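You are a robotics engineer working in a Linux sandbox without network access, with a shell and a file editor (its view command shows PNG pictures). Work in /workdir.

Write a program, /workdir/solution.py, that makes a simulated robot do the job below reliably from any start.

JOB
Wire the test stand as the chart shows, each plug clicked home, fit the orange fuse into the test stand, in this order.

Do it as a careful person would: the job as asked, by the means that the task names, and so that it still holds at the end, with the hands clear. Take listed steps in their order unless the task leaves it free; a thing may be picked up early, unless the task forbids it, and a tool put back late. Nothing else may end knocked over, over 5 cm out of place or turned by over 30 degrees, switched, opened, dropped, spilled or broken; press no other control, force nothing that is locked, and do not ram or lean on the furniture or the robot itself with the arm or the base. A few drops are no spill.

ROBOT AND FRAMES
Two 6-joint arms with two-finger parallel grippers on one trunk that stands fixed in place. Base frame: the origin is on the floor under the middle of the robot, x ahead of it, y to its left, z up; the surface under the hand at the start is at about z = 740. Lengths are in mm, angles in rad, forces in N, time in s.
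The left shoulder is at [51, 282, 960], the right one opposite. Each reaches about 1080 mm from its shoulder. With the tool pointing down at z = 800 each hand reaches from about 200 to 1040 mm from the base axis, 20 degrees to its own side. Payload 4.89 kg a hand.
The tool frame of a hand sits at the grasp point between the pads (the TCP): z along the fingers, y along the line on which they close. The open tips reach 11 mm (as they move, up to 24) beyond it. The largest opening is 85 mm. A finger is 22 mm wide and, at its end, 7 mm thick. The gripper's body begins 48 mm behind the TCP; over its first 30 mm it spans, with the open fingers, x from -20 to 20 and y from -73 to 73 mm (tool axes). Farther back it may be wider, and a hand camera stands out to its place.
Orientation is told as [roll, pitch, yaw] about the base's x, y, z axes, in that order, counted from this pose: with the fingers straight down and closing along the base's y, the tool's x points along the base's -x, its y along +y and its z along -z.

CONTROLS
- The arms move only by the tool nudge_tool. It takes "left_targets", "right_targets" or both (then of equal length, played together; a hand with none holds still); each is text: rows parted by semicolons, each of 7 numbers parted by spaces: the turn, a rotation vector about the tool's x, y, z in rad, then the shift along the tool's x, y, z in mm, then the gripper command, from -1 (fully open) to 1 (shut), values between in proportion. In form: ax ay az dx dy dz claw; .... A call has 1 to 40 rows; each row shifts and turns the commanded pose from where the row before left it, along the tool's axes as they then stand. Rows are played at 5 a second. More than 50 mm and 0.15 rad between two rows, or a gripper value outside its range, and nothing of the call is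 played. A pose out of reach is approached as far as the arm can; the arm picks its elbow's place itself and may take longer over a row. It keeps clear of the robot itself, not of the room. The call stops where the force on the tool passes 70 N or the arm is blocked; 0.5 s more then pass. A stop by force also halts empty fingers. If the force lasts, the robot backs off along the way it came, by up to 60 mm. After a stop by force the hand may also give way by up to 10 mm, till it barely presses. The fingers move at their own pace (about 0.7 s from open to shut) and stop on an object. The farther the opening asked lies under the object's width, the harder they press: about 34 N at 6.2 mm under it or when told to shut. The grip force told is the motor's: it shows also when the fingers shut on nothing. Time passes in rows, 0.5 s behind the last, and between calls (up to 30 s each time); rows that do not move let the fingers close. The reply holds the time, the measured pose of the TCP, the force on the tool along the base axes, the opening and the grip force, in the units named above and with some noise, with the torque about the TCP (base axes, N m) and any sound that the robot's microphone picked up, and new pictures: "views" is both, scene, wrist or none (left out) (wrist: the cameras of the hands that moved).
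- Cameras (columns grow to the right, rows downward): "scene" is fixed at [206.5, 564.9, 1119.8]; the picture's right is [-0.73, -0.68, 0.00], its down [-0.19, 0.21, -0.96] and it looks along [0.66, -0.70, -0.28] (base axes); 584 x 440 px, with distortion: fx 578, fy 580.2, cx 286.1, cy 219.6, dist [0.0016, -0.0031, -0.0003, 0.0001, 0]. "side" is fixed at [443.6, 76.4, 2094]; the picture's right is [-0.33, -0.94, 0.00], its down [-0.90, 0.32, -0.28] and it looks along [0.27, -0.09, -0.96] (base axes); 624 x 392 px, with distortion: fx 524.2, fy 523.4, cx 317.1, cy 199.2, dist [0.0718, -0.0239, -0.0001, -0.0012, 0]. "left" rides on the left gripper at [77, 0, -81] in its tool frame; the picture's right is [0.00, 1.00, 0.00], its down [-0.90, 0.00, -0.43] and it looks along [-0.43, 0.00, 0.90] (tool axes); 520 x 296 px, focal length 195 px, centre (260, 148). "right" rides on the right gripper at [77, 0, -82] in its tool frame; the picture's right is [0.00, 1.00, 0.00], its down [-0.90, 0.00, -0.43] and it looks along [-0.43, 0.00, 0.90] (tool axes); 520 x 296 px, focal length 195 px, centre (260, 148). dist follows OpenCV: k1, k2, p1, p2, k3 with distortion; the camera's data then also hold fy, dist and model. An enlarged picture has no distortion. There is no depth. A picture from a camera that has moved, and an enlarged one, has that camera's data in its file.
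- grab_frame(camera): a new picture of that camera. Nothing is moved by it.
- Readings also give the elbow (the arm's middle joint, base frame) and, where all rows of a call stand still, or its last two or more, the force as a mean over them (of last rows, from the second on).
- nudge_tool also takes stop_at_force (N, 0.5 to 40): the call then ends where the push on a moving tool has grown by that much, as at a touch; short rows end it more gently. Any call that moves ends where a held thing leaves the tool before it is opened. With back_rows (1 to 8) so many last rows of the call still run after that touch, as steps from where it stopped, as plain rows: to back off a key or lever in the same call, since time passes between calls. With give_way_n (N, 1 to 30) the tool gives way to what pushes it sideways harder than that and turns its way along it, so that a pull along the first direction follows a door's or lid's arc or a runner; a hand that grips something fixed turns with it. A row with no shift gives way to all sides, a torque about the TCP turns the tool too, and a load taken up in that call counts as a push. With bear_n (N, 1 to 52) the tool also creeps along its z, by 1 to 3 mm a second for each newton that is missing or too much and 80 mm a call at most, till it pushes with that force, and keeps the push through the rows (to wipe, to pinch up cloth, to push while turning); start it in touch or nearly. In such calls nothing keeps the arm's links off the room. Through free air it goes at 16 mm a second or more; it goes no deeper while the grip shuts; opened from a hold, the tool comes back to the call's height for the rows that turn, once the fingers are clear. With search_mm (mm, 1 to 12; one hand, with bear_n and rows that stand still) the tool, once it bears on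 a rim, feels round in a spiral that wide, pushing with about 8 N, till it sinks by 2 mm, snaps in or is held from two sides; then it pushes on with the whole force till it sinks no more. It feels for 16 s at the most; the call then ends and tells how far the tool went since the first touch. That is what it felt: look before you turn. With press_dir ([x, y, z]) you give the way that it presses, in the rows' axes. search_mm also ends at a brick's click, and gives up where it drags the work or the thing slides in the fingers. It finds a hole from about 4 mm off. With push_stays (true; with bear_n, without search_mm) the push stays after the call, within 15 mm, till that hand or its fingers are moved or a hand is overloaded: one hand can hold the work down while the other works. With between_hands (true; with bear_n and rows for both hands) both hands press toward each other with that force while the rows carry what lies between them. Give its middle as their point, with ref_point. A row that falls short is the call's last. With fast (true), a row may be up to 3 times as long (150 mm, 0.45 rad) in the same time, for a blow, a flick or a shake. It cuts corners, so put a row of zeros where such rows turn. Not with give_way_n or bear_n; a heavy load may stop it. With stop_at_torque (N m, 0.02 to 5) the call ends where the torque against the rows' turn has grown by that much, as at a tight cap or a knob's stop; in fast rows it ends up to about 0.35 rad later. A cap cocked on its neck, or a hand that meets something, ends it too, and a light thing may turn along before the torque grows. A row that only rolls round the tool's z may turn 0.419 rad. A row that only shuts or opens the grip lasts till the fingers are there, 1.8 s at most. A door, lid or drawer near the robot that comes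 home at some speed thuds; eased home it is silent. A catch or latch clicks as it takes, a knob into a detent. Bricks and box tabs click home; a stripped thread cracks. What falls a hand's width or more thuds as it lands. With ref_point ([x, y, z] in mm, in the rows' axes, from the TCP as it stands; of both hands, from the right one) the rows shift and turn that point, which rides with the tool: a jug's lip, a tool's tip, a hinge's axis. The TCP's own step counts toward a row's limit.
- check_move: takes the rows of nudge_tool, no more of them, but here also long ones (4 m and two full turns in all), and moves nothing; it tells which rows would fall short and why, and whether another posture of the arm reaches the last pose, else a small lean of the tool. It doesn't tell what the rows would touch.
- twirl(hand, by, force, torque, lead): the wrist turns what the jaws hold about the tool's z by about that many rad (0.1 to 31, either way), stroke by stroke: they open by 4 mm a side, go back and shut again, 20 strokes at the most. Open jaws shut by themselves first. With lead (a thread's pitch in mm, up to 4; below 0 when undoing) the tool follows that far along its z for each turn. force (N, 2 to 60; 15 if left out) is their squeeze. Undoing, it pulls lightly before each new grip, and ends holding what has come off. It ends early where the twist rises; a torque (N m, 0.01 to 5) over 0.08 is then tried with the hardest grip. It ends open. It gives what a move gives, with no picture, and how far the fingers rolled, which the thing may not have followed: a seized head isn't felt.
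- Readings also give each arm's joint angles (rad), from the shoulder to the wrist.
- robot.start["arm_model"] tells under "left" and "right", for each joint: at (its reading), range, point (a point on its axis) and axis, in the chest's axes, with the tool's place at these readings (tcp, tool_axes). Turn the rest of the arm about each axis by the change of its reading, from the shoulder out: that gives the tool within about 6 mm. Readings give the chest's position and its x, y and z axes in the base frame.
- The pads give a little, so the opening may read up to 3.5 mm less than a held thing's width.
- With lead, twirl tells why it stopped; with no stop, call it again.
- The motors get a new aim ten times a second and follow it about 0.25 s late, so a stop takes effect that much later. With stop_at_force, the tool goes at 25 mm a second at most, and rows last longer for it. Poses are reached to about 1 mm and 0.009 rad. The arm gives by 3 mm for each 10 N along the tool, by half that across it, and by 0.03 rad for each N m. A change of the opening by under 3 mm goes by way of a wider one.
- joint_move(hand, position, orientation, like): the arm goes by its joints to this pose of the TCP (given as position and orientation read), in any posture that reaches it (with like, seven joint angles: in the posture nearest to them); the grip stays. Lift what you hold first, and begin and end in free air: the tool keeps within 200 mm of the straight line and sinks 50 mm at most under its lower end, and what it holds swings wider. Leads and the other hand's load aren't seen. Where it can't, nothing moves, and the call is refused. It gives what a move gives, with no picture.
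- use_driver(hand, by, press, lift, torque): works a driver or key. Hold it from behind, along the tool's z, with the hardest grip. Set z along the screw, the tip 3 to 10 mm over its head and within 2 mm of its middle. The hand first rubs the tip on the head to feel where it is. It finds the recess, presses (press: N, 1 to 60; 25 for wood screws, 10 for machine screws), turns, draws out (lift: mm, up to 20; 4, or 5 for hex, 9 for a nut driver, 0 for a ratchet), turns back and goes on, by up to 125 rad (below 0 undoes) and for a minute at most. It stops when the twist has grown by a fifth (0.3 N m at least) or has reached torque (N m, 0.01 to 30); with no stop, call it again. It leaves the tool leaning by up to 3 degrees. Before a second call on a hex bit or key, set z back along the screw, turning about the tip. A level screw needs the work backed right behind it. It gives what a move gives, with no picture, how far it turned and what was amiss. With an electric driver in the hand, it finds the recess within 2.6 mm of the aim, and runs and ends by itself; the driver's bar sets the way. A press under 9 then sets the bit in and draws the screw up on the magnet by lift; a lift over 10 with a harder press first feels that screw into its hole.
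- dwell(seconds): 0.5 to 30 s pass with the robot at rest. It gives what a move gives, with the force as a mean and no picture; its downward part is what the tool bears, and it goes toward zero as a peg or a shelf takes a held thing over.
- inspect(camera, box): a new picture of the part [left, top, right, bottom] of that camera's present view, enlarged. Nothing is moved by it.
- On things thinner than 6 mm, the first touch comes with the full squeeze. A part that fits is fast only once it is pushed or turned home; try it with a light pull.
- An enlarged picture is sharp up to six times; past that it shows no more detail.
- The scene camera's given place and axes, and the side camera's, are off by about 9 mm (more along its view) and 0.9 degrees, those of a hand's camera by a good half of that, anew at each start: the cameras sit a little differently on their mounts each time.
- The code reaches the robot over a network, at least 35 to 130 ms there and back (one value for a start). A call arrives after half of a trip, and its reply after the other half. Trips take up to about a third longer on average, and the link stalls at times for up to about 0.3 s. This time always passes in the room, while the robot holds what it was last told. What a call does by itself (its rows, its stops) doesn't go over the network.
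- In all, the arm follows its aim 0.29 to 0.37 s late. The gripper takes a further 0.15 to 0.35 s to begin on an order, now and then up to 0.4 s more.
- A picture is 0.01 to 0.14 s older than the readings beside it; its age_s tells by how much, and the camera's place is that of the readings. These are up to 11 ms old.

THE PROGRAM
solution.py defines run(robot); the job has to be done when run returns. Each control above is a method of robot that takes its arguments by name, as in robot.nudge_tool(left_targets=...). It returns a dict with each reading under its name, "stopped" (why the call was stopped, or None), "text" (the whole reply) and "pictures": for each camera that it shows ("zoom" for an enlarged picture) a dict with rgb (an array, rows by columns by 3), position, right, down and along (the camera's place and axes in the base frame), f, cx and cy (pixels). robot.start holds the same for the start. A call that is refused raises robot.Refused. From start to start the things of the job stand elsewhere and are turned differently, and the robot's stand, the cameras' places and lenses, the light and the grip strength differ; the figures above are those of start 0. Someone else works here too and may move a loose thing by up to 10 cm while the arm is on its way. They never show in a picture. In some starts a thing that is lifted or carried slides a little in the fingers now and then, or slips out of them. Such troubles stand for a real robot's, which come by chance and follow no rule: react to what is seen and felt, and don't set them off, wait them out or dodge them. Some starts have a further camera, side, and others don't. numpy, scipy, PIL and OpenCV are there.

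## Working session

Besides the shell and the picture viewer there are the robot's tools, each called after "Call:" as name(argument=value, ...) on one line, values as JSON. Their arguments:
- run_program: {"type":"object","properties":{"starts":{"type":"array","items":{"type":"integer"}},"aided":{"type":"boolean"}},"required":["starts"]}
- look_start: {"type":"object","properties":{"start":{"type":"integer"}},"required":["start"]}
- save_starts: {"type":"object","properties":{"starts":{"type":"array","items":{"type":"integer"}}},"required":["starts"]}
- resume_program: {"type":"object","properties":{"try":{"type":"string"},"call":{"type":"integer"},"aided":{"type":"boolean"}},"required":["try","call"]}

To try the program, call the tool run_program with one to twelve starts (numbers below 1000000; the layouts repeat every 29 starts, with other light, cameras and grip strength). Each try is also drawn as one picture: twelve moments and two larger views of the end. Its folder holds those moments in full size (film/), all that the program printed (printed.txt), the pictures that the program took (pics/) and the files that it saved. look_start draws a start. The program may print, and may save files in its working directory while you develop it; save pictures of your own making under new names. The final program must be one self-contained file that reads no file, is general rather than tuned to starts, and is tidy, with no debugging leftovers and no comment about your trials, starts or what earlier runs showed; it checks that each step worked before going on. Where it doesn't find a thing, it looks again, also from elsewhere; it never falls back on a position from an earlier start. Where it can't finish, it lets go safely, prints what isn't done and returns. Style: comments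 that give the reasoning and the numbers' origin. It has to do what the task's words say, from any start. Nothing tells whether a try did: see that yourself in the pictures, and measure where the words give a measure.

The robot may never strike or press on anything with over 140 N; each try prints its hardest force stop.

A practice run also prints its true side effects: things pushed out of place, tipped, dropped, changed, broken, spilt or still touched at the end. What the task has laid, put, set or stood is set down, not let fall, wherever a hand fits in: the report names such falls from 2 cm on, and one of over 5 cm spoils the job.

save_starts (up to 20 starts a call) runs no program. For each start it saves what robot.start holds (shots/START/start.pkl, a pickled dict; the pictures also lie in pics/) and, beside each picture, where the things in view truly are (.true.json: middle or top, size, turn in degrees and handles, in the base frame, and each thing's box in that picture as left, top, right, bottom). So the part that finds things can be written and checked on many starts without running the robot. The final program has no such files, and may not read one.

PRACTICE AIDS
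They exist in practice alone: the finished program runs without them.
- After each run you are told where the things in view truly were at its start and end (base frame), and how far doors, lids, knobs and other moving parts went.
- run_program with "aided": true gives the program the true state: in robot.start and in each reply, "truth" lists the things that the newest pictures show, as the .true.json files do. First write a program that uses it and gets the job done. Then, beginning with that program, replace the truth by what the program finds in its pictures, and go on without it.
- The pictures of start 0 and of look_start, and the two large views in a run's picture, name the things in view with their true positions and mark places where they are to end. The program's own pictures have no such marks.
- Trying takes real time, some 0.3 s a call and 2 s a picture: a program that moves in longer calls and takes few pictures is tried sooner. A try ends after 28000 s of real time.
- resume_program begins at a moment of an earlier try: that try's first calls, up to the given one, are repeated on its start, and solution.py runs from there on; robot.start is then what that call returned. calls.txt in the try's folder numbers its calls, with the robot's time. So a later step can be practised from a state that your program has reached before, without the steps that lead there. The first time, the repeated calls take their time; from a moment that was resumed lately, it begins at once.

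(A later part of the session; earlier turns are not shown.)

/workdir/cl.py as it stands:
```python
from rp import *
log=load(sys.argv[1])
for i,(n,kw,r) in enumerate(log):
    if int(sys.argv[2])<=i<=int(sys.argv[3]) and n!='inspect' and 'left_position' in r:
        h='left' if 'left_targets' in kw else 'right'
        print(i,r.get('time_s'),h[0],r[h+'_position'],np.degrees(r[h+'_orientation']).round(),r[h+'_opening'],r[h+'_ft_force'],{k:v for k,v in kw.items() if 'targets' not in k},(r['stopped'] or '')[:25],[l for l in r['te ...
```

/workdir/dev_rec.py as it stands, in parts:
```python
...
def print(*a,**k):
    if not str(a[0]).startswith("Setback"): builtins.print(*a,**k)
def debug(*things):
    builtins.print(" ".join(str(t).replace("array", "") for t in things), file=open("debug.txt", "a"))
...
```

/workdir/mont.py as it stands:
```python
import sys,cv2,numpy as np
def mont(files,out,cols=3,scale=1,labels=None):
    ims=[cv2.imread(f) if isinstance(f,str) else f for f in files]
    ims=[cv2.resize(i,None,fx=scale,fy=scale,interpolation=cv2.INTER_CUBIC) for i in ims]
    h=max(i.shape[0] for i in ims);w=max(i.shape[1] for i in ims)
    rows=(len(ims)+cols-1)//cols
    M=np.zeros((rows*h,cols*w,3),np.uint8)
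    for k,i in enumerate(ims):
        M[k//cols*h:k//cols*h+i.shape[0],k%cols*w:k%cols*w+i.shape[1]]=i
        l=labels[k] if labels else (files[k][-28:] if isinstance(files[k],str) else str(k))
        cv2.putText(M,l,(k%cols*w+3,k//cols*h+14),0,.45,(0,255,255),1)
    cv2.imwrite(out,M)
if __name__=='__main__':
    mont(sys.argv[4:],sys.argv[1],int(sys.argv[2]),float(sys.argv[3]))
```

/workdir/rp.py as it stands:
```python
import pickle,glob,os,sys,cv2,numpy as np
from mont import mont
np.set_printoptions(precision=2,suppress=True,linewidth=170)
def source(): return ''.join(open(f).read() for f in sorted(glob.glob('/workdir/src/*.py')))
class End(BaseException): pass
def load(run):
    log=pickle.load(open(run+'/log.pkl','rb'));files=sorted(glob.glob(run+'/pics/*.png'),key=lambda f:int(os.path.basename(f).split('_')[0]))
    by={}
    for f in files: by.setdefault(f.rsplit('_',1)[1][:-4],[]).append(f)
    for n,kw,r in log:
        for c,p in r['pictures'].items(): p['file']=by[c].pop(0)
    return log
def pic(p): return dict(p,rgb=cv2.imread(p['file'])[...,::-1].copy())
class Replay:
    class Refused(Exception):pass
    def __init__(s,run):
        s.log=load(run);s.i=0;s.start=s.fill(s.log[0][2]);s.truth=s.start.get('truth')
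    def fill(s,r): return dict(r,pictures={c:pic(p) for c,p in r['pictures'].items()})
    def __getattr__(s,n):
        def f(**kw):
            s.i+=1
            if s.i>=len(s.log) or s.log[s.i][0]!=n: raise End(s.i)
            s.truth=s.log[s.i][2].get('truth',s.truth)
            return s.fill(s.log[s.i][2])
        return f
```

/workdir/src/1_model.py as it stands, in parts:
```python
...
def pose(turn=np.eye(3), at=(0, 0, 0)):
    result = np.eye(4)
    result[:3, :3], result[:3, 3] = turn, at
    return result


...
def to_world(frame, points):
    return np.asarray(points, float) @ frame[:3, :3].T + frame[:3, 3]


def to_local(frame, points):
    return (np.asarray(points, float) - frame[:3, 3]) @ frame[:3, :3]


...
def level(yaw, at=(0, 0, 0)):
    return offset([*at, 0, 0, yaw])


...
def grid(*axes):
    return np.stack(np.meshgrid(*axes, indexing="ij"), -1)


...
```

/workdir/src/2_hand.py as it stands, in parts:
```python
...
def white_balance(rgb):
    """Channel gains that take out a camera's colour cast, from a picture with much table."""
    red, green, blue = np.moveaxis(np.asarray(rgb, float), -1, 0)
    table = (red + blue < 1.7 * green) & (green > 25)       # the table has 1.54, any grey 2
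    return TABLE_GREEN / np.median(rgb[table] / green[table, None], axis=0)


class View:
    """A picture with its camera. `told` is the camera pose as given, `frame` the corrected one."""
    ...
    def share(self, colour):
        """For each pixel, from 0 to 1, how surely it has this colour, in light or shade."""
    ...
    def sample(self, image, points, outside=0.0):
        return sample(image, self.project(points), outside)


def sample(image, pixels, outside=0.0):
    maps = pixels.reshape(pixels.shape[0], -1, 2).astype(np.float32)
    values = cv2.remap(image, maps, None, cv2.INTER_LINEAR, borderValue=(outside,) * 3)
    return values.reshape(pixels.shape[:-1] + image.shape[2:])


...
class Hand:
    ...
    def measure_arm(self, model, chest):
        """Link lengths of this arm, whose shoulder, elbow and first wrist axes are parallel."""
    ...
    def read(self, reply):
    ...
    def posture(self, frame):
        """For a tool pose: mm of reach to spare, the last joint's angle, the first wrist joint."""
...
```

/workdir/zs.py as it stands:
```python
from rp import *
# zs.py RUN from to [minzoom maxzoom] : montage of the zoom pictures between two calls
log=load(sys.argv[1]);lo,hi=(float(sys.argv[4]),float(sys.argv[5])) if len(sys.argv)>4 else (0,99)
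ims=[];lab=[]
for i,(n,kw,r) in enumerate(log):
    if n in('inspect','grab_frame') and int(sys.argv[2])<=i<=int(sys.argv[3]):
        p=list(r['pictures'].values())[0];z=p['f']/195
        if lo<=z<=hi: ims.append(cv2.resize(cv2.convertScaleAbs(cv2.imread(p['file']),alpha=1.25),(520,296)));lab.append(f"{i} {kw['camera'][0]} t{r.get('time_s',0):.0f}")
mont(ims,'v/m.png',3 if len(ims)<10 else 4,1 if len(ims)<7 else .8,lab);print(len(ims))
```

```bash
cd /workdir; cat > t14.py <<'E'
import json,glob,numpy as np
for s in range(29):
    T={}
    for f in glob.glob(f'shots/{s}/pics/*.true.json'):
        for t in json.load(open(f))['things']: T[(t['name'],tuple(t['centre']))]=t
    st=[t for t in T.values() if t['name']=='test stand'][0]
    yaw=np.radians(st['yaw']+90)
    R=np.array([[np.cos(yaw),-np.sin(yaw)],[np.sin(yaw),np.cos(yaw)]]);o=np.array(st['centre'][:2])-R@[60,0]
    f=[(np.array(t['centre'][:2])-o)@R for t in T.values() if t['name']=='orange fuse']
    b=[(np.array(t['centre'][:2])-o)@R for t in T.values() if t['name']=='fuse board']
    p=np.array([(np.array(t['centre'][:2])-o)@R for t in T.values() if 'plug' in t['name']])
    print(s,o.round(),round(np.degrees(yaw)),'fuse',np.round(f),'board',np.round(b),'plugs',p.min(0).round(),p.max(0).round(),sorted({t['name'] for t in T.values()}-{'test stand','orange fuse','fuse board'}-{c+' patch '+k for c in('red','blue','yellow') for k in('lead','plug')}) or '')
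E
python3 t14.py
```

```text
0 [856. -76.] 0 fuse [[  7. 320.]] board [[ 12. 360.]] plugs [-109. -190.] [-53. 275.] 
1 [836. -34.] -1 fuse [[ 16. 378.]] board [] plugs [ -77. -268.] [-30. 311.] 
2 [843. -86.] -2 fuse [[-170.  285.]] board [[ 94. 386.]] plugs [-123. -169.] [-79. 327.] 
3 [ 856. -162.] -1 fuse [[  0. 395.]] board [] plugs [-121. -196.] [-45. 325.] 
4 [841. -33.] -2 fuse [[-103.   79.]] board [] plugs [-104. -187.] [-51. 384.] 
5 [844.  13.] -5 fuse [[-11. 370.]] board [] plugs [-129. -202.] [-42. 326.] 
6 [861. -77.] 0 fuse [[ -2. 272.]] board [] plugs [-106. -235.] [-59. 334.] 
7 [ 838. -148.] 2 fuse [] board [] plugs [-114. -224.] [-37. 276.] 
8 [ 882. -139.] -2 fuse [[-76. 306.]] board [] plugs [-102. -215.] [-43. 338.] 
9 [847. -91.] -2 fuse [[-151.  375.]] board [[ 19. 316.]] plugs [-132. -224.] [-51. 378.] 
10 [847. -81.] 4 fuse [[-64. 263.]] board [] plugs [-111. -152.] [-44. 432.] 
11 [856. -84.] -2 fuse [[-109.  468.]] board [[ 45. 352.]] plugs [-147. -222.] [-49. 255.] 
12 [ 888. -108.] 3 fuse [] board [] plugs [-163. -166.] [-15. 295.] 
13 [ 825. -107.] 1 fuse [[-143.  351.]] board [] plugs [-113. -181.] [-47. 359.] 
14 [848. -93.] -3 fuse [[-236.  371.]] board [] plugs [-124. -172.] [-56. 409.] 
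15 [853. -58.] -1 fuse [[-42. 364.]] board [] plugs [-137. -238.] [-47. 385.] 
16 [829. -95.] -2 fuse [[-126.  400.]] board [] plugs [-109. -243.] [-42. 366.] 
17 [ 830. -122.] 1 fuse [[-100.  423.]] board [] plugs [-115. -177.] [-30. 367.] 
18 [ 850. -172.] -1 fuse [[-154.  313.]] board [] plugs [-106. -163.] [-64. 309.] 
19 [ 853. -133.] 2 fuse [[-132.  125.]] board [] plugs [-132. -155.] [-40. 353.] 
20 [833. -86.] 4 fuse [] board [[ 54. 310.]] plugs [-128. -233.] [-38. 325.] 
21 [840. -30.] 1 fuse [[-189.  289.]] board [] plugs [-135. -217.] [-39. 324.] 
22 [ 850. -141.] 0 fuse [[-195.  398.]] board [] plugs [-143. -138.] [-54. 296.] 
23 [844. -78.] 2 fuse [[ 76. 277.]] board [[ 33. 329.]] plugs [-104. -197.] [-59. 303.] 
24 [855. -48.] -2 fuse [] board [] plugs [-139. -225.] [-72. 365.] 
25 [844. -83.] 1 fuse [[-27. 160.]] board [[ 38. 393.]] plugs [-111. -155.] [-44. 337.] 
26 [840. -59.] 4 fuse [] board [] plugs [-117. -233.] [-71. 327.] 
27 [840. -27.] -4 fuse [] board [] plugs [-119. -230.] [-55. 249.] 
28 [825.  15.] -1 fuse [] board [] plugs [-115. -243.] [-44. 299.] 
```

```bash
cd /workdir; cat > t15.py <<'E'
from rp import *
exec(source()); debug=lambda *a:None
for run in sorted(glob.glob('runs/01[345]_start*')):
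    if not os.path.exists(run+'/log.pkl'): continue
    log=pickle.load(open(run+'/log.pkl','rb'));st=log[0][2]
    s=int(run.split('start')[1])%29
    import json
    T=[t for f in glob.glob(f'shots/{s}/pics/*.true.json') for t in json.load(open(f))['things'] if t['name']=='test stand'][0]
    S=level(T['yaw']+90,T['centre'])@pose(at=(-60,0,-50))
    h=Hand.__new__(Hand);h.name='right';h.measure_arm(st['arm_model']['right'],st['chest position'])
    rows=[]
    for i,(n,kw,r) in enumerate(log):
        if n=='nudge_tool' and 'right_targets' in kw:
            h.snapped=False;h.read(r);w=h.posture(h.pose)[2]
            rows.append((*to_local(S,w),*w,i,r['right_opening']<80,'blocked' in (r['stopped'] or ''),r['right_elbow'][1]))
    a=np.array(rows)
    if not len(a): continue
    f=lambda m:(a[m][a[m][:,1].argmin()][[0,1,2,3,4,6]].round() if m.any() else None)
    print(run[5:],'work',f(a[:,7]>0),'view',f((a[:,7]==0)&(a[:,8]==0)),'blocked',a[a[:,8]>0][:,[0,1,4]].max(0).round() if a[:,8].any() else '')
E
python3 t15.py
```

```text
013_start0 work [-173. -395.  330.  683. -471.  175.] view [-178. -390.  379.  678. -466.  173.] blocked 
013_start1 work [-215. -178.  294.  618. -208.   79.] view [-270. -512.  461.  557. -542.  300.] blocked 
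013_start16 work [-197. -447.  328.  616. -534.  201.] view [-186. -438.  484.  627. -526.  191.] blocked 
013_start19 work [-219. -346.  317.  646. -486.  267.] view [-208. -349.  489.  658. -489.  257.] blocked 
013_start20 work [-266. -420.  323.  597. -524.  163.] view [-254. -430.  480.  610. -533.   34.] blocked 
013_start23 work [-513. -335.  521.  343. -430.   83.] view [-248. -440.  479.  611. -526.   34.] blocked 
013_start25 work None view [-507. -341.  520.  343. -433.   18.] blocked 
013_start6 work [-189. -433.  335.  672. -510.  232.] view [-201. -430.  377.  660. -507.  230.] blocked 
013_start8 work None view [-233. -338.  311.  638. -469.   10.] blocked 
013_start9 work [-216. -425.  322.  616. -508.  277.] view [-206. -424.  488.  626. -507.  267.] blocked 
014_start10 work [-213. -356.  325.  660. -451.  191.] view [-207. -352.  379.  665. -447.  189.] blocked 
014_start2 work [-228. -378.  320.  602. -456.  192.] view [ -81. -467.  480.  746. -549.   42.] blocked 
014_start3 work [-191. -380.  338.  658. -538.  266.] view [-219. -384.  380.  631. -543.  264.] blocked 
014_start30 work [-173. -472.  325.  655. -503.  207.] view [-169. -467.  490.  659. -498.  197.] blocked 
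014_start35 work [-188. -432.  332.  673. -509.  209.] view [-202. -428.  380.  659. -505.  207.] blocked 
014_start37 work [-223. -409.  320.  645. -540.  296.] view [-215. -410.  487.  653. -541.  286.] blocked 
014_start4 work None view [-483. -416.  525.  344. -432.   66.] blocked 
014_start49 work [-264. -418.  324.  599. -521.  166.] view [-258. -432.  480.  606. -535.   34.] blocked 
014_start52 work [-168. -387.  339.  689. -471.  258.] view [-247. -436.  479.  612. -522.   34.] blocked 
014_start54 work [-208. -359.  316.  643. -445.  312.] view [-198. -357.  488.  653. -443.  302.] blocked 
015_start11 work [-166. -425.  332.  675. -503.  193.] view [-180. -422.  377.  662. -499.  191.] blocked 
015_start13 work [-487. -314.  522.  343. -430.  111.] view [-135. -358.  376.  697. -467.  180.] blocked 
015_start14 work [-204. -385.  325.  624. -466.  879.] view [-577. -509.  453.  245. -571.  482.] blocked [-280. -496. -573.]
015_start15 work [-149. -433.  333.  697. -488.  186.] view [-174. -437.  381.  672. -491.  184.] blocked 
015_start17 work [-241. -358.  315.  596. -484.  179.] view [-123. -363.  378.  714. -488.  203.] blocked 
015_start37 work [-221. -409.  319.  647. -540.  287.] view [-213. -410.  486.  655. -542.  277.] blocked 
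015_start4 work [-482. -416.  521.  345. -432.   88.] view [-484. -416.  516.  342. -432.   18.] blocked 
015_start5 work [-461. -486.  522.  343. -430.  217.] view [-459. -488.  518.  345. -433.   18.] blocked 
015_start54 work [-207. -357.  317.  644. -444.  365.] view [-197. -359.  487.  653. -446.  355.] blocked 
015_start7 work [-205. -403.  339.  647. -558.  210.] view [-266. -463.  481.  588. -620.   38.] blocked 
```

```bash
cd /workdir; cat > t16.py <<'E'
from rp import *
import json
exec(source()); debug=lambda *a:None
ims=[];lab=[]
for s in range(29):
    st=pickle.load(open(f'shots/{s}/start.pkl','rb'))
    T=[t for f in glob.glob(f'shots/{s}/pics/*.true.json') for t in json.load(open(f))['things'] if t['name']=='test stand'][0]
    S=level(T['yaw']+90,T['centre'])@pose(at=(-60,0,-50))
    out=[]
    cells=to_world(S,grid(np.arange(-400,100,2.),np.arange(-800,900,2.),[0.])[:,:,0])
    m=np.zeros(cells.shape[:2])
    for c in('right','left'):
        p=st['pictures'][c];v=View(p,gains=white_balance(p['rgb']))
        m=np.maximum(m,v.sample(v.share('table'),cells))
    m=cv2.morphologyEx((m>.5).astype(np.uint8),cv2.MORPH_OPEN,np.ones((9,9)))
    n,l,stats,_=cv2.connectedComponentsWithStats(m);m=l==1+stats[1:,4].argmax()
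    ii,jj=np.nonzero(m)
    print(s,'front',-400+2*np.percentile(ii,.5),'right',-800+2*np.percentile(jj,.2),'left',-800+2*np.percentile(jj,99.8),'base y of right',round(to_world(S,(-200,-800+2*np.percentile(jj,.2),0))[1]))
    ims.append(st['pictures']['right']['rgb'][...,::-1].copy());lab.append(str(s))
mont(ims,'v/m.png',6,.6,lab)
E
python3 t16.py
```

```text
0 front -258.0 right -566.0 left 628.0 base y of right -642
1 front -242.0 right -598.0 left 592.0 base y of right -628
2 front -260.0 right -566.0 left 634.0 base y of right -645
3 front -260.0 right -596.0 left 606.0 base y of right -754
4 front -250.0 right -578.0 left 634.0 base y of right -604
5 front -274.0 right -610.0 left 584.0 base y of right -577
6 front -258.0 right -564.0 left 640.0 base y of right -641
7 front -252.0 right -580.0 left 604.0 base y of right -735
8 front -246.0 right -610.0 left 576.0 base y of right -742
9 front -262.0 right -604.0 left 588.0 base y of right -688
10 front -270.0 right -550.0 left 638.0 base y of right -644
11 front -270.0 right -564.0 left 634.0 base y of right -641
12 front -260.0 right -584.0 left 606.0 base y of right -702
13 front -234.0 right -584.0 left 606.0 base y of right -694
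14 front -272.0 right -566.0 left 638.0 base y of right -648
15 front -260.0 right -574.0 left 592.0 base y of right -628
16 front -244.0 right -594.0 left 610.0 base y of right -682
17 front -230.0 right -568.0 left 622.0 base y of right -693
18 front -252.0 right -570.0 left 624.0 base y of right -738
19 front -264.0 right -552.0 left 634.0 base y of right -692
20 front -260.0 right -600.0 left 582.0 base y of right -699
21 front -248.0 right -618.0 left 582.0 base y of right -651
22 front -248.0 right -550.0 left 638.0 base y of right -691
23 front -254.0 right -568.0 left 630.0 base y of right -653
24 front -270.0 right -600.0 left 578.0 base y of right -641
25 front -260.0 right -564.0 left 646.0 base y of right -650
26 front -266.0 right -582.0 left 606.0 base y of right -654
27 front -260.0 right -620.0 left 558.0 base y of right -631
28 front -228.0 right -616.0 left 586.0 base y of right -597
```

View /workdir/v/m.png

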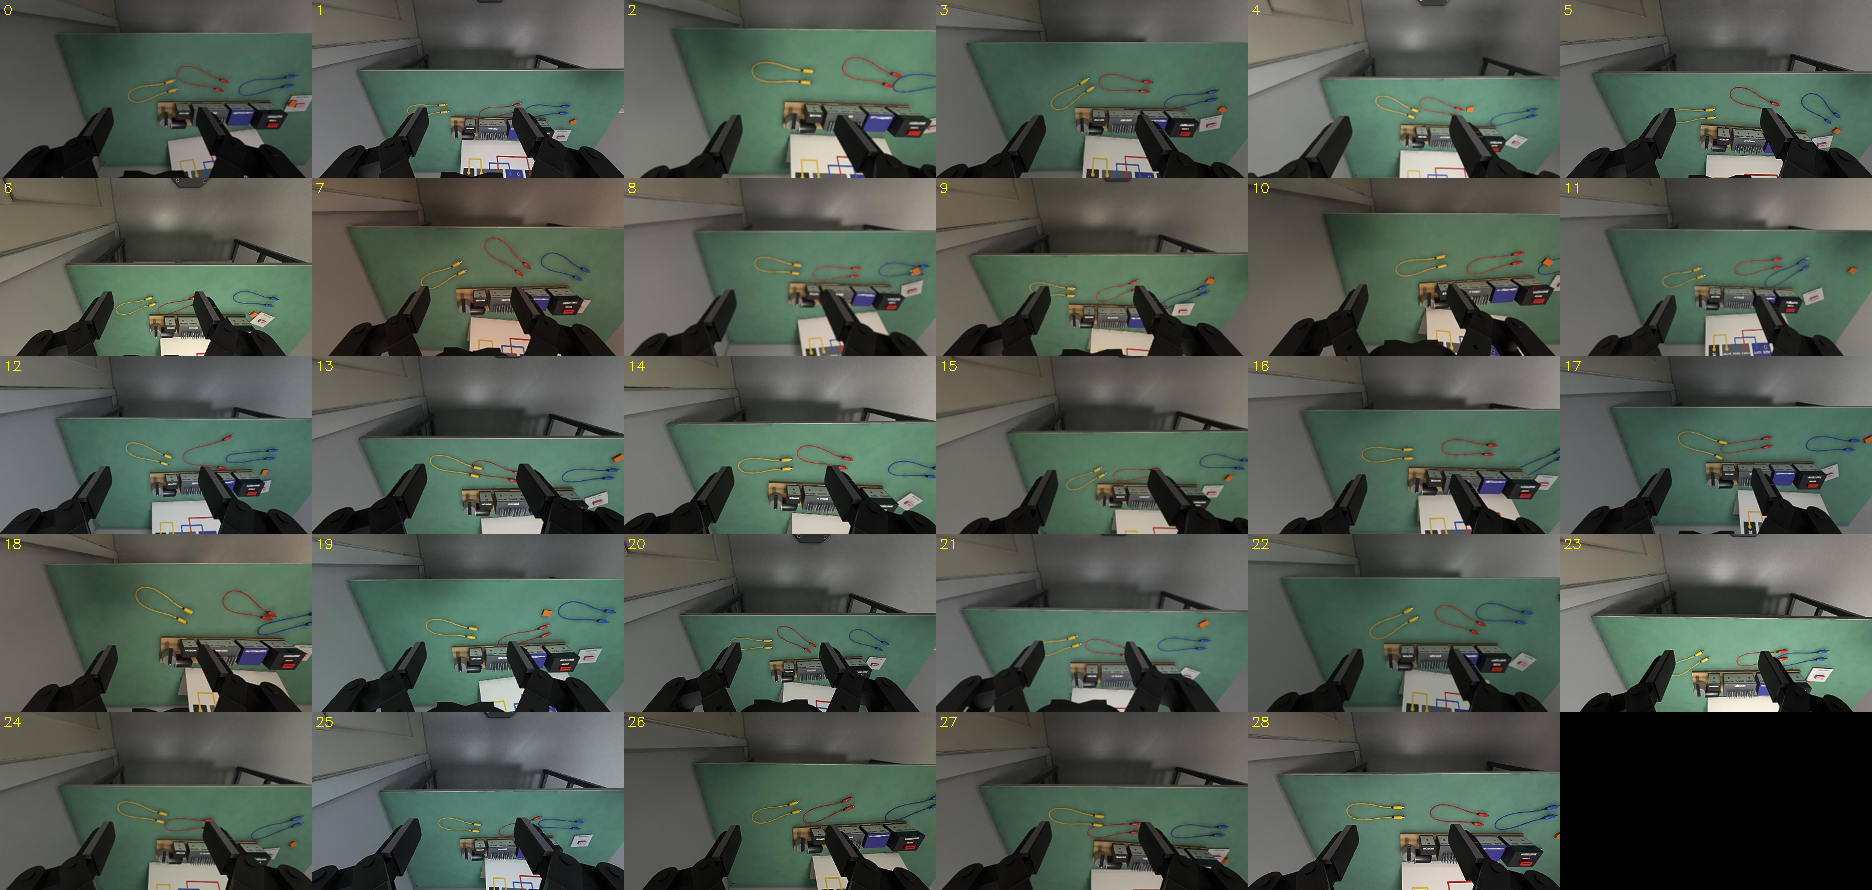

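```bash
cd /workdir; grep -v "^track\|^ready\|^far" runs/015_start54/debug.txt | head -42 | cut -c1-200; python3 zs.py runs/015_start54 28 75 2.2 9
```

```text
examine orange fuse (([-22.5, 164.3,   4.8]), ([-130.9,    1.6,   -0. ])) 0.68 [ 1.9  0.2 -0. ]
examine orange fuse (([-22.5, 164.3,   4.8]), ([-130.8,    1.6,   -0. ])) 0.69 [ 1.9  0.2 -0. ]
aside left -3.3 [135.  15.   0.] [ 3.83 -1.58 23.72] 52 (([-129.9,  495. ,    4.8]), ([-180. ,    1.6,    0. ]))
hover (([-22.6, 164.5,   4.8]), ([-129.9,    1.6,    0. ])) 0.73
down [0.03 0.85 0.38] False [0.9 0.1 0.8]
grip 36.1 [-0.2  0.   0.1]
SETBACK the fingers did not close on the orange fuse alone
examine orange fuse (([-23.2, 163. ,   6.6]), ([-129.7,    2.7,   -2.8])) 0.87 [ 0.4 -0.2  1.7]
examine orange fuse (([-23. , 163. ,   6.5]), ([-129.8,    3. ,   -3. ])) 0.84 [ 0.5 -0.2  1.5]
aside left -3.5 [-45. -15.   0.] [ 3.83 -1.58 23.72] 52 (([-129.9,  495. ,    4.8]), ([-180. ,    1.6,    0. ]))
hover (([-23. , 162.3,   6.4]), ([-130.2,    2.9,   -3.1])) 0.86
down [ 0.13 -0.08  0.52] False [ 0.6 -0.4  0.1]
grip 36.4 [ 0.4 -0.1  0.5]
SETBACK the fingers did not close on the orange fuse alone
examine orange fuse (([-21.9, 160.1,   4.8]), ([-129.8,    1.6,   -0. ])) 0.66 [ 1.7 -0.1 -0. ]
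examine orange fuse (([-22. , 160. ,   4.8]), ([-129.7,    1.6,   -0. ])) 0.67 [ 1.6 -0.1 -0. ]
aside left -4.7 [135.  15.   0.] [ 7.37 -5.12 23.72] 52 (([-129.9,  495. ,    4.8]), ([-180. ,    1.6,    0. ]))
hover (([-21.7, 160.2,   4.8]), ([-128.4,    1.6,    0. ])) 0.69
down [ 0.34  0.45 -0.32] False [ 0.4 -1.1  0. ]
grip 0.2 [-1.   0.  10.6]
SETBACK the fingers did not close on the orange fuse alone
examine red plug (([-110.4,  131.4,    6.5]), ([113.3,   0. ,  -0. ])) 0.91 [ 0.6  1.  -0.3]
aside right 3.5 [ 0. 15.  0.] [-8.99  0.   20.64] 26 (([-130.2,  -23.6,    6.5]), ([0., 0., 0.]))
hover (([-111.1,  131.4,    6.5]), ([113.8,   0. ,  -0. ])) 0.87
down [-0.27  0.66 -0.56] False [ 0.9  0.2 -0.7]
grip 12.9 [0.7 0.8 0.2]
lifted [ 0.82 -2.88 10.84] [  1.5  -6.2 -22. ] 74.8
drawn (([-197.9,  134.2,  220.2]), ([-180. ,   15. ,  179.6])) [-0.3 -0.7 -0.9] False
options [('OUT', (([-112. ,  113. ,    6.5]), ([18.6,  0. ,  0. ]))), ('POWER', (([-131.4,  -28.6,    6.5]), ([-11.4,   0. ,   0. ])))]
examine red plug (([-109.4,  111.5,    6.5]), ([17.3,  0. ,  0. ])) 0.89 [ 0.3  1.3 -0.3]
plan right 6.0 [ 0. 15.  0.] [-6.24  0.   20.64] 26
hover (([-110.2,  111.2,    6.5]), ([17.2,  0. ,  0. ])) 0.88
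down [ 0.45 -0.08 -0.03] False [0.4 0.7 0.3]
grip 12.7 [-0.2 -0.2  0.3]
pushed [-0.37 -0.89 -0.23] [-1.52 -0.66 -1.2 ] True
options [('POWER', (([-134.1,  -40.3,    6.5]), ([-71.5,   0. ,   0. ])))]
examine red plug (([-134.4,  -39.9,    6.5]), ([-68.6,   0. ,  -0. ])) 0.89 [ 0.2  1.5 -0.3]
plan right 6.0 [ 0. 15.  0.] [-6.24  0.   20.64] 26
hover (([-133.9,  -40.1,    6.5]), ([-68.5,   0. ,  -0. ])) 0.87
down [ 0.23 -0.39  0.24] False [0.  0.  0.2]
grip 13.0 [ 0.2 -0.4  0.2]
pushed [-0.69 -0.86 -0.22] [ 0.1  0.1 -0.7] True
14
```

View /workdir/v/m.png

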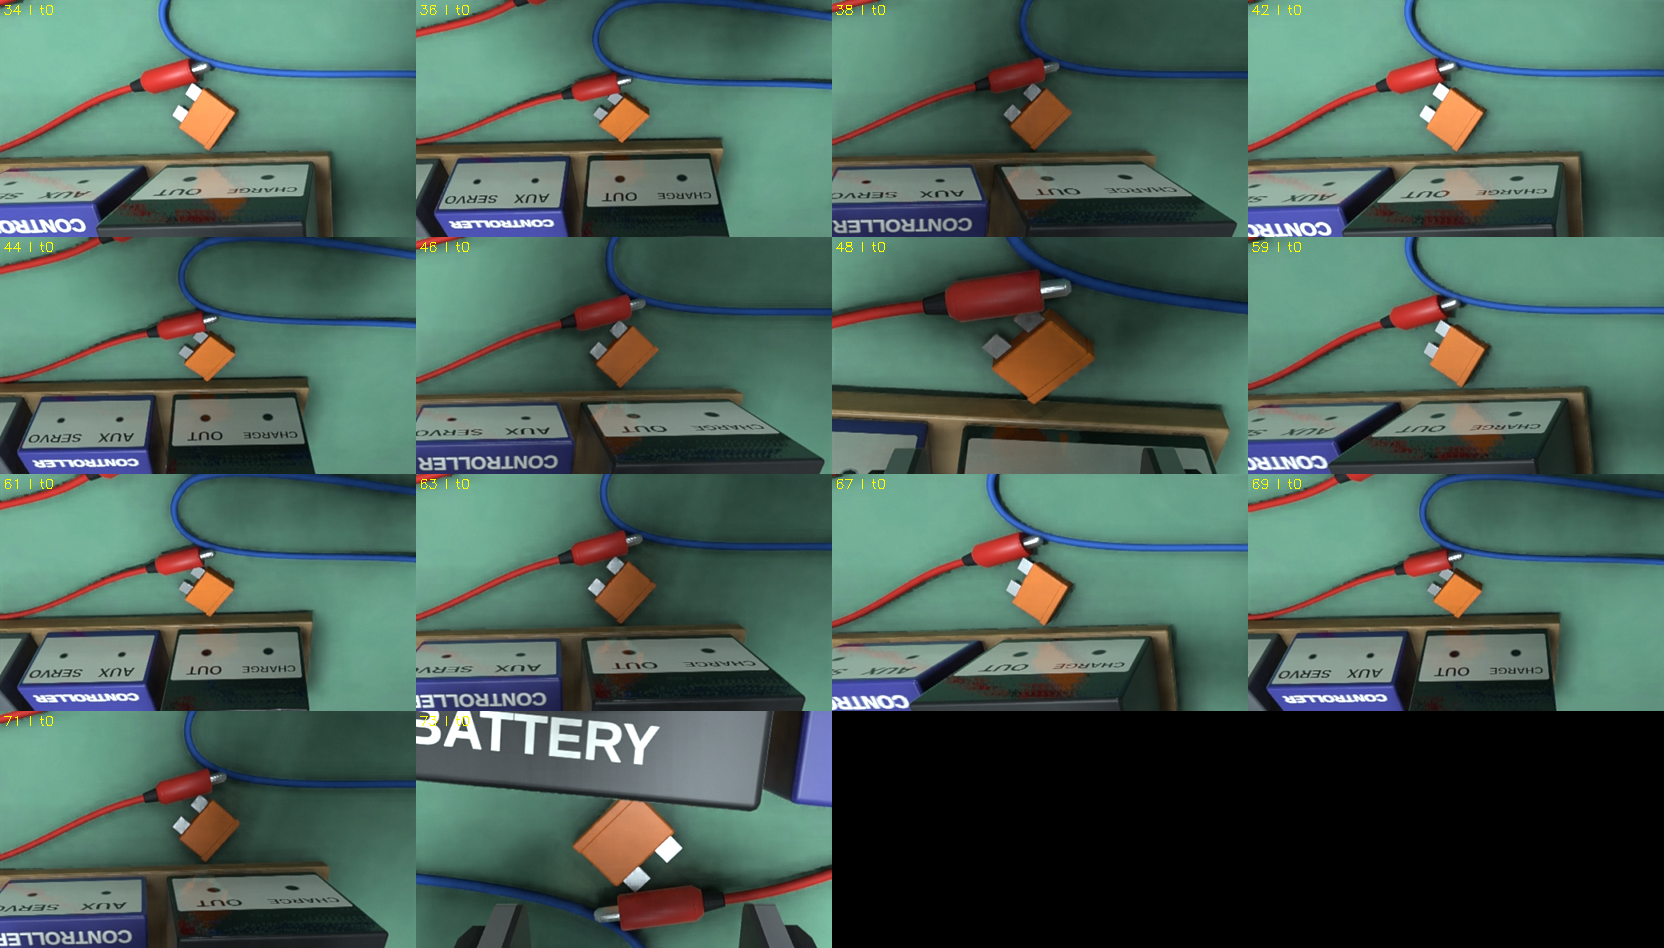

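```bash
cd /workdir; grep "orange" runs/015_start54/debug.txt | sed -n 10,24p | cut -c1-200; python3 zs.py runs/015_start54 470 500 2.2 9
```

```text
examine orange fuse (([-19.3, 141. ,   6.1]), ([-125.6,   14.3,   -5.6])) 0.71 [ 0.9 -0.3  0.5]
examine orange fuse (([-19.4, 141.2,   6.2]), ([-125.4,   14.2,   -5.5])) 0.69 [ 0.8 -0.1  0.6]
SETBACK the fingers can't get at the orange fuse
examine orange fuse (([-19. , 141.2,   4.8]), ([-126.6,    1.6,   -0. ])) 0.58 [ 1.1 -0.1 -0. ]
examine orange fuse (([-19. , 140.9,   4.8]), ([-126.6,    1.6,   -0. ])) 0.58 [ 1.1 -0.4 -0. ]
SETBACK the fingers can't get at the orange fuse
examine orange fuse (([-19.5, 141. ,   6.3]), ([-125.6,   17.1,    2.1])) 0.66 [ 0.8 -0.2  0.6]
examine orange fuse (([-19.4, 141.1,   6.4]), ([-126.1,   16.7,    6.7])) 0.68 [ 0.8 -0.1  0.7]
SETBACK the fingers can't get at the orange fuse
examine orange fuse (([-19.3, 142.6,   4.8]), ([-127. ,    1.6,   -0. ])) 0.59 [ 1.2 -0.3 -0. ]
examine orange fuse (([-20. , 142.8,   6.2]), ([-125.9,   12.7,   -0.6])) 0.66 [ 0.7 -0.1  0.7]
SETBACK the fingers can't get at the orange fuse
examine orange fuse (([-19.5, 142.6,   4.8]), ([-126.3,    1.6,   -0. ])) 0.57 [ 1.  -0.4 -0. ]
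examine orange fuse (([-19.6, 142.6,   4.8]), ([-126.7,    1.6,   -0. ])) 0.6 [ 1.  -0.4 -0. ]
SETBACK the fingers can't get at the orange fuse
9
```

View /workdir/v/m.png

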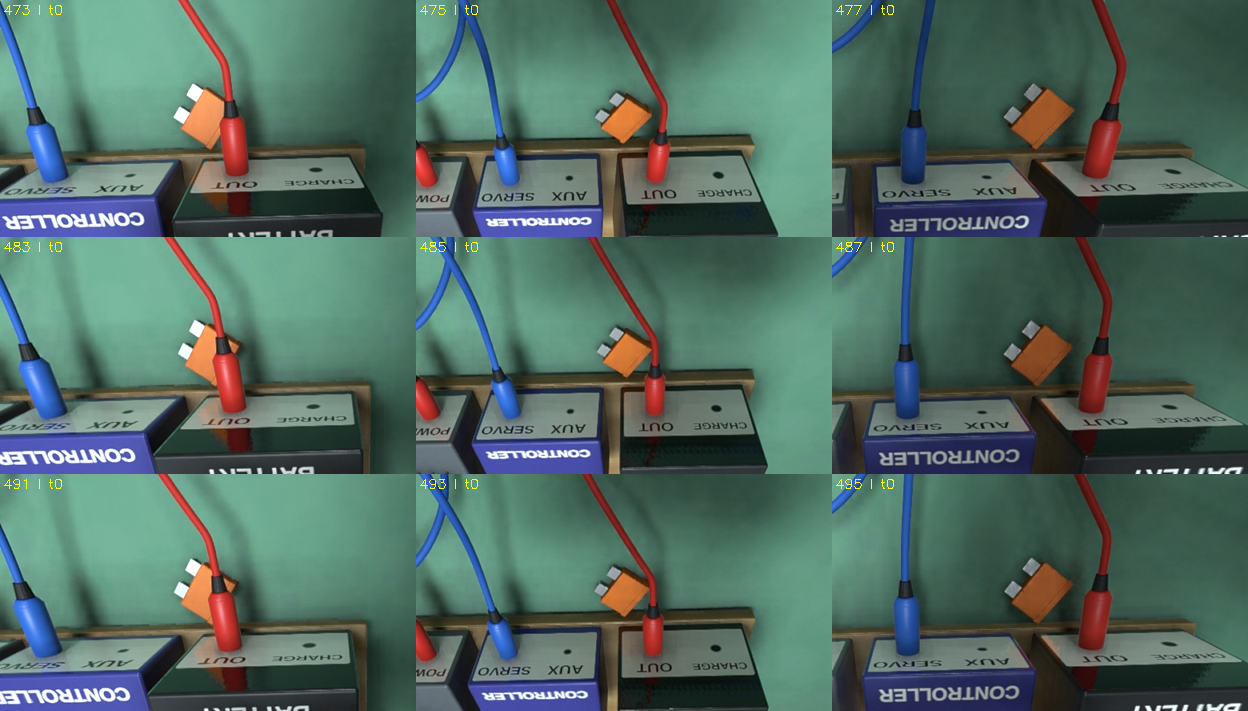

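```bash
cd /workdir; for s in 4 11 7 37; do echo "== $s"; grep -B13 -A3 SETBACK runs/015_start$s/debug.txt | grep -v "^options" | cut -c1-170; done
```

```text
== 4
track left 4 [-0.27 -0.07  0.  ]
examine blue plug (([-131.6,  222.7,    8.6]), ([105.8,   4.5,  -0.3])) 0.9 [0.9 0.2 0.3]
plan left 6.0 [ 0. 15.  0.] [-6.24  0.   20.64] 26
hover (([-131.4,  221.4,    8.7]), ([105.7,   4.5,  -0.3])) 0.79
down [ 1.33  0.58 -1.31] False [ 1.2 -0.5  0.7]
grip 12.9 [ 0.5  0.4 -0.2]
far [-1.3 -0.   1.7]
ready [-16.81  -0.58  -0.69]
ready [-16.87  -0.58  -0.74]
ready [-19.08   0.18   0.63]
ready [-18.21   1.02  -0.37]
pushed [-15.61   1.02  -1.17] [-1.91  0.22  0.  ] False
searched [-5.81 -0.82  2.26] [-1.92  0.42  0.4 ] False stopped in row 1 (left hand): it sank and bears again, or is held from two sides; the commanded pose is now the mea
SETBACK the blue plug did not snap home
track left 4 [-0.07  0.15  0.01]
examine blue plug (([-101.9,   83.6,    6.5]), ([49.1,  0. ,  0. ])) 0.84 [ 0.7  1.  -0.7]
== 11
track right 4 [ 1.1  -1.96  0.02]
examine blue plug (([-205.9,  139.9,    6.5]), ([147.4,   0. ,   0. ])) 0.88 [ 0.5 -2.4 -0.2]
plan right 6.0 [ 0. 15.  0.] [-6.24  0.   20.64] 26
hover (([-205.9,  140.8,    6.5]), ([148.,   0.,   0.])) 0.84
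down [-0.19  0.8   0.77] False [-0.1 -1.2 -1.2]
grip 12.8 [-0.1  0.   0.5]
far [-0.5  0.4  0.7]
ready [-18.12  -1.42  -0.19]
ready [-17.58  -0.02  -0.33]
pushed [-3.55  1.16  0.29] [0.19 0.31 1.3 ] False
pushed [-3.41  1.1  -0.03] [-3.14  1.1   1.6 ] False
pushed [-2.34  0.99 -1.37] [-2.72  0.61 -0.8 ] False
SETBACK the blue plug did not snap home
track right 4 [ 0.19  0.   -0.02]
examine blue plug (([-106.7,   69.3,    6.5]), ([85.1,  0. ,  0. ])) 0.94 [-0.6 -1.8 -0.2]
== 7
grip 12.6 [ 1.4 -0.1 -0.8]
far [-0.2  0.6  1. ]
ready [-13.88   1.37  -0.29]
ready [-13.55  -0.53  -0.39]
ready [-14.22   0.19   0.91]
ready [-13.55  -0.64  -0.19]
pushed [ 0.29  0.49 -0.02] [-8.44  1.89  3.5 ] True
track right 5 [ 0.02 -0.06 -0.07]
examine blue plug (([-37.1, 258.8,   6.5]), ([66.,  0.,  0.])) 0.93 [ 0.2 -1.   1.2]
plan right 1.7 [ 0. 15.  0.] [-6.24  0.   20.64] 18.5
hover (([-37.7, 258.1,   6.5]), ([66.4,  0. ,  0. ])) 0.82
down [ -0.72   0.9  -26.38] True [-3.2 -0.9  1.7]
SETBACK the fingers met something beside the blue plug
track left 5 [-0.88  0.18  0.13]
examine blue plug (([-36.8, 258.9,   6.5]), ([65.8,  0. ,  0. ])) 0.94 [-0.9 -0.9  1.2]
plan left -2.1 [ 0. 30.  0.] [-17.06   0.    20.89] 18.5
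hover (([-37.2, 258.8,   6.5]), ([65.7,  0. ,  0. ])) 0.83
down [ 0.15 -0.25 -6.81] True [-2.6  0.6 -0.5]
SETBACK the fingers met something beside the blue plug
track left 5 [-0.03  0.26 -0.01]
examine blue plug (([-73.4, 275.1,   6.5]), ([65.7, -0. ,  0. ])) 0.9 [-1.  -0.7  1.2]
== 37
examine orange fuse (([-76.8, 311.4,  10.3]), ([-61.6,  -5.5,  15. ])) 0.82 [0.1 1.2 1.8]
examine orange fuse (([-76.8, 311.3,  10.2]), ([-61.8,  -5.7,  19.2])) 0.84 [0.1 1.  1.7]
aside left -6.5 [67.5 -0.   0. ] [ 2.6  -1.08 21.68] 50 (([-130.2,  495. ,    4.8]), ([135. ,   1.6,  -0. ]))
hover (([-76.9, 311. ,  10.1]), ([-62.1,  -5.6,  19.2])) 0.99
down [-0.2   0.57 -0.46] False [ 0.6  0.  -1.1]
grip 9.5 [-0.6  0.3  0.3]
SETBACK the fingers did not close on the orange fuse alone
examine orange fuse (([-73.1, 296.7,   4.8]), ([94.1,  1.6,  0. ])) 0.84 [ 0.6  1.  -0.1]
examine orange fuse (([-73. , 296.9,   4.8]), ([94.1,  1.6,  0. ])) 0.81 [ 0.7  1.2 -0.1]
aside left 0.5 [-90.  -0.   0.] [ 3.6   5.   21.68] 42 (([-130.2,  495. ,    4.8]), ([135. ,   1.6,  -0. ]))
hover (([-73.2, 296.9,   4.8]), ([94.2,  1.6,  0. ])) 0.94
down [ 0.09 -0.1  -0.4 ] False [-0.4  0.8 -0.2]
grip 22.3 [-0.8 -0.2  3.8]
examine red plug (([-42.8,  51. ,   6.5]), ([95.7,  0. , -0. ])) 0.88 [-0.2 -0.1  0.7]
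rake [ 0. 35.  0.] [ 9.18  0.   22.06] False -0.19012548247360428
raked False [2.2 1.  2.4]
SETBACK the red plug had to be drawn off the stand first
track right 5 [-0.5  -1.11  0.15]
examine red plug (([-108.9,   44.7,    6.5]), ([107.4,   0. ,  -0. ])) 0.76 [ 0.1 -0.5 -0.3]
```

```bash
cd /workdir; python3 cl.py runs/015_start11 100 200 | grep -B4 -A3 "'stop_at_force': 26" | cut -c1-200;  python3 - <<'E'
from rp import *
log=load('runs/015_start11')
for i,(n,kw,r) in enumerate(log):
    if kw.get('stop_at_force')==26: print(i,r['text']);print(log[i-1][2]['text'][:400])
E
```

```text
140 309.8 r [820.4, -23.7, 802.1] [ -0. -15.  -2.] 12.8 [-0.1, -0.1, -0.6] {'stop_at_force': 6}  
141 311.2 r [821.1, -22.5, 802.0] [  0. -15.  -2.] 12.8 [0.3, 1.2, -0.3] {'stop_at_force': 6}  
142 314.6 r [835.1, -21.8, 802.6] [  0. -15.  -2.] 12.8 [0.2, 0.3, 1.3] {'stop_at_force': 14} stopped in row 14 (right  
143 316.9 r [835.3, -21.8, 802.3] [ -0. -15.  -1.] 12.8 [-3.1, 1.2, 1.6] {'stop_at_force': 20} stopped in row 7 (right h 
144 319.2 r [836.5, -21.9, 801.0] [ -0. -14.  -1.] 12.8 [-2.7, 0.7, -0.8] {'stop_at_force': 26} stopped in row 8 (right h 
145 321.2 r [811.2, -21.7, 800.3] [  0. -15.  -1.] 12.8 [-0.1, -0.1, -0.9] {}  
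146 325.8 r [752.3, -20.4, 834.9] [ -0. -15.  -2.] 12.8 [-0.5, -0.6, -0.1] {'stop_at_force': 7}  
147 327.8 r [750.4, -18.5, 787.1] [ -0. -15.  -2.] 12.8 [-0.1, 0.6, 0.1] {}  
--
169 372.4 r [817.9, -23.0, 803.2] [  0. -14.  -2.] 12.8 [0.3, 0.4, -0.5] {'stop_at_force': 6}  
170 373.8 r [818.5, -22.4, 803.3] [  0. -15.  -2.] 12.8 [-0.8, 0.0, -0.3] {'stop_at_force': 6}  
171 377.2 r [832.4, -21.4, 803.4] [  0. -15.  -2.] 12.8 [-2.0, 1.7, -0.8] {'stop_at_force': 14} stopped in row 14 (right  
172 379.4 r [833.2, -21.1, 803.2] [  0. -14.  -2.] 12.8 [-2.3, 0.7, 1.8] {'stop_at_force': 20} stopped in row 8 (right h 
173 382.0 r [837.1, -21.3, 803.4] [ -0. -14.  -2.] 12.8 [-24.3, -0.7, 0.9] {'stop_at_force': 26}  ['heard: snap']
174 383.0 r [836.8, -21.3, 803.0] [ -0. -15.  -2.] 12.8 [-4.8, -0.6, 0.5] {}  
175 384.8 r [836.8, -21.3, 803.1] [ -0. -15.  -2.] 25.7 [0.5, 0.6, 1.0] {}  
176 386.3 r [822.7, -20.9, 862.7] [  0. -15.  -2.] 25.7 [0.8, 0.7, 0.1] {}  
144 time_s: 319.2
left_position: [446.9, 295.7, 1020.0]
left_orientation: [-0.005, -0.003, 0.002]
left_ft_force: [0.2, 0.9, 0.4]
left_moment: [-0.03, 0.01, -0.02]
left_opening: 85.2
left_grip_force: 0.0
left_joint angles: [-0.028, -0.222, 0.0, 2.084, 1.866, 1.566, -0.026]
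left_elbow: [-30.0, 410.3, 1375.6]
right_position: [836.5, -21.9, 801.0]
right_orientation: [-0.005, -0.248, -0.022]
right_ft_force: [-2.7, 0.7, -0.8]
right_moment: [0.02, 0.09, 0.04]
right_opening: 12.8
right_grip_force: 31.1
right_joint angles: [0.346, 1.014, 0.0, 1.011, 2.255, 1.663, 0.358]
right_elbow: [396.5, -294.0, 1185.4]
right joints allow a turn about the tool's z of: [2.618, -3.316]
chest position: [0.2, 0.1, 960.2]
chest axes: [[1.0, 0.0, 0.0], [0.0, 1.0, 0.0], [0.0, 0.0, 1.0]]
stopped in row 8 (right hand): the force on the tool changed by as much as was asked; the commanded pose now lies on the row's line, as far along as the tool got
time_s: 316.9
left_position: [446.7, 295.7, 1020.1]
left_orientation: [-0.005, -0.003, 0.002]
left_ft_force: [-0.4, -0.1, -0.5]
left_moment: [0.01, 0.01, -0.01]
left_opening: 85.2
left_grip_force: 0.0
left_joint angles: [-0.028, -0.222, 0.0, 2.084, 1.866, 1.566, -0.026]
left_elbow: [-30.0, 410.3, 1375.6]
right_position: [835.3, -21.8, 802.3]
right_orientation: [-0.002, -0.255, -0.024]
right_ft_for
173 time_s: 382.0
left_position: [446.2, 295.6, 1020.4]
left_orientation: [-0.005, -0.003, 0.002]
left_ft_force: [0.9, 0.2, -0.4]
left_moment: [-0.04, -0.01, 0.0]
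left_opening: 85.2
left_grip_force: 0.1
left_joint angles: [-0.028, -0.222, 0.0, 2.084, 1.866, 1.566, -0.026]
left_elbow: [-30.0, 410.3, 1375.6]
right_position: [837.1, -21.3, 803.4]
right_orientation: [-0.004, -0.241, -0.035]
right_ft_force: [-24.3, -0.7, 0.9]
right_moment: [0.0, 0.49, -0.09]
right_opening: 12.8
right_grip_force: 32.3
right_joint angles: [0.346, 1.018, 0.0, 0.995, 2.234, 1.663, 0.37]
right_elbow: [397.3, -293.7, 1183.0]
right joints allow a turn about the tool's z of: [2.618, -3.316]
chest position: [-0.4, 0.1, 960.2]
chest axes: [[1.0, 0.0, 0.0006], [0.0, 1.0, 0.0], [-0.0006, 0.0, 1.0]]
heard: snap
time_s: 379.4
left_position: [446.7, 295.7, 1020.1]
left_orientation: [-0.005, -0.003, 0.002]
left_ft_force: [-0.5, 0.3, 1.0]
left_moment: [0.0, 0.04, 0.03]
left_opening: 85.2
left_grip_force: 0.1
left_joint angles: [-0.028, -0.222, 0.0, 2.084, 1.866, 1.566, -0.026]
left_elbow: [-30.0, 410.3, 1375.6]
right_position: [833.2, -21.1, 803.2]
right_orientation: [0.0, -0.253, -0.039]
right_ft_force: [-2
```

```bash
cd /workdir; python3 - <<'E'
import glob,re,collections
c=collections.Counter()
for f in sorted(glob.glob('runs/01[345]_start*/debug.txt')):
    n=0;name=None;seq=[]
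    for l in open(f):
        if l.startswith('examine'): name=' '.join(l.split()[1:3])
        if l.startswith('pushed'):
            n+=1;seq.append(l[7:].split(']')[0]+']')
            if 'True' in l:
                c[name,n]+=1
                if n>1: print(f[5:-10],name,seq)
                n=0;seq=[]
        if 'did not snap' in l: c[name,'fail']+=1;print(f[5:-10],name,'FAIL',seq);n=0;seq=[]
print(sorted(c.items(),key=str))
E
```

```text
013_start0 blue plug ['[-0.55  0.84 -0.06]', '[ 0.85 -0.89 -0.26]', '[-0.62  0.9   0.53]']
013_start16 blue plug ['[-1.04  0.53 -0.38]', '[ 0.17  0.61 -0.42]', '[ 0.11  0.02 -0.58]']
013_start19 blue plug ['[-0.52 -0.36 -0.69]', '[-0.47  0.26 -0.11]']
013_start20 yellow plug ['[-0.48  0.69  0.27]', '[ 0.69  0.86 -0.22]', '[-0.16 -0.76 -0.48]', '[ 0.73 -0.94  0.15]', '[-0.18  0.79 -0.31]']
013_start6 red plug ['[-0.77 -0.13 -2.1 ]', '[-0.22 -0.28 -0.27]']
013_start6 orange fuse ['[-2.07  0.42  0.05]', '[ 0.23 -0.18 -0.35]', '[ 0.47 -0.33  0.15]', '[-7.42 -0.39 -0.75]']
013_start9 blue plug ['[ 1.77 -0.11  0.06]', '[ 1.37 -1.   -0.55]', '[-12.01  -0.14   0.57]']
014_start10 red plug ['[ 0.22 -1.4  -0.48]', '[ 1.97 -1.62 -0.43]']
014_start10 yellow plug FAIL ['[-2.45 -1.59 -0.05]', '[-2.39 -1.48 -0.17]', '[-1.05 -1.35 -1.31]']
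014_start10 orange fuse ['[-2.83  0.94 -0.03]', '[ 0.98  0.92 -0.03]']
014_start2 blue plug ['[-4.86  0.21  0.58]', '[-0.75  0.61  0.85]']
014_start2 orange fuse ['[-3.03  0.04 -0.59]', '[ 1.3  -0.09 -0.47]']
014_start3 orange fuse ['[-3.52  0.34 -0.36]', '[ 0.58 -0.04 -0.41]']
014_start30 orange fuse ['[-3.07 -0.26 -0.25]', '[ 0.73 -0.31 -0.25]']
014_start35 red plug ['[-3.26 -0.9  -0.01]', '[-1.53 -0.76  0.11]']
014_start35 yellow plug ['[-2.04 -0.5  -0.9 ]', '[ 0.45 -0.67 -1.03]']
014_start35 orange fuse ['[-4.12  0.28  0.8 ]', '[1.14 0.27 0.6 ]']
014_start49 orange fuse ['[-3.4   0.02 -0.25]', '[ 1.29 -0.46  0.11]']
014_start52 yellow plug FAIL ['[-3.52 -0.59  0.07]', '[ 0.57 -0.85  0.4 ]', '[ 9.3  -1.35  0.01]']
014_start52 orange fuse ['[-8.11  0.06  0.06]', '[2.18 0.64 3.09]']
015_start11 blue plug ['[-0.11 -0.47 -0.53]', '[ 2.38 -0.62 -1.3 ]']
015_start11 blue plug FAIL ['[-3.55  1.16  0.29]', '[-3.41  1.1  -0.03]', '[-2.34  0.99 -1.37]']
015_start11 blue plug ['[-4.99  1.43  0.09]', '[-4.3   1.67 -0.15]', '[-0.65  1.54 -0.04]']
015_start11 orange fuse ['[-2.99  0.28 -0.47]', '[ 0.74  0.27 -0.44]']
015_start13 orange fuse ['[-3.77  0.68  0.42]', '[0.14 0.93 0.35]']
015_start15 blue plug ['[-4.18  0.85 -2.03]', '[-1.42  0.69 -1.77]']
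015_start15 orange fuse ['[-3.85  0.11  0.25]', '[-0.1  -0.52  0.21]']
015_start17 orange fuse ['[-4.66  0.97  0.24]', '[-0.68  1.11  0.04]']
015_start37 orange fuse ['[-3.8   0.41  0.36]', '[0.11 0.42 0.34]']
015_start4 blue plug FAIL ['[-15.61   1.02  -1.17]']
015_start5 orange fuse ['[-3.95  0.06  0.42]', '[-0.82 -0.01  0.01]']
015_start54 blue plug ['[-4.68  0.4   0.27]', '[-0.43  0.53 -0.65]']
015_start7 blue plug ['[-1.32  0.1  -0.11]', '[0.5  0.25 0.05]']
015_start7 orange fuse ['[-4.6  -0.08 -0.05]', '[-1.53 -0.26 -0.1 ]']
[(('blue plug', 'fail'), 2), (('blue plug', 1), 38), (('blue plug', 2), 6), (('blue plug', 3), 4), (('orange fuse', 1), 1), (('orange fuse', 2), 14), (('orange fuse', 4), 1), (('red plug', 1), 42), (('red plug', 2), 3), (('yellow plug', 'fail'), 2), (('yellow plug', 1), 42), (('yellow plug', 2), 1), (('yellow plug', 5), 1)]
```

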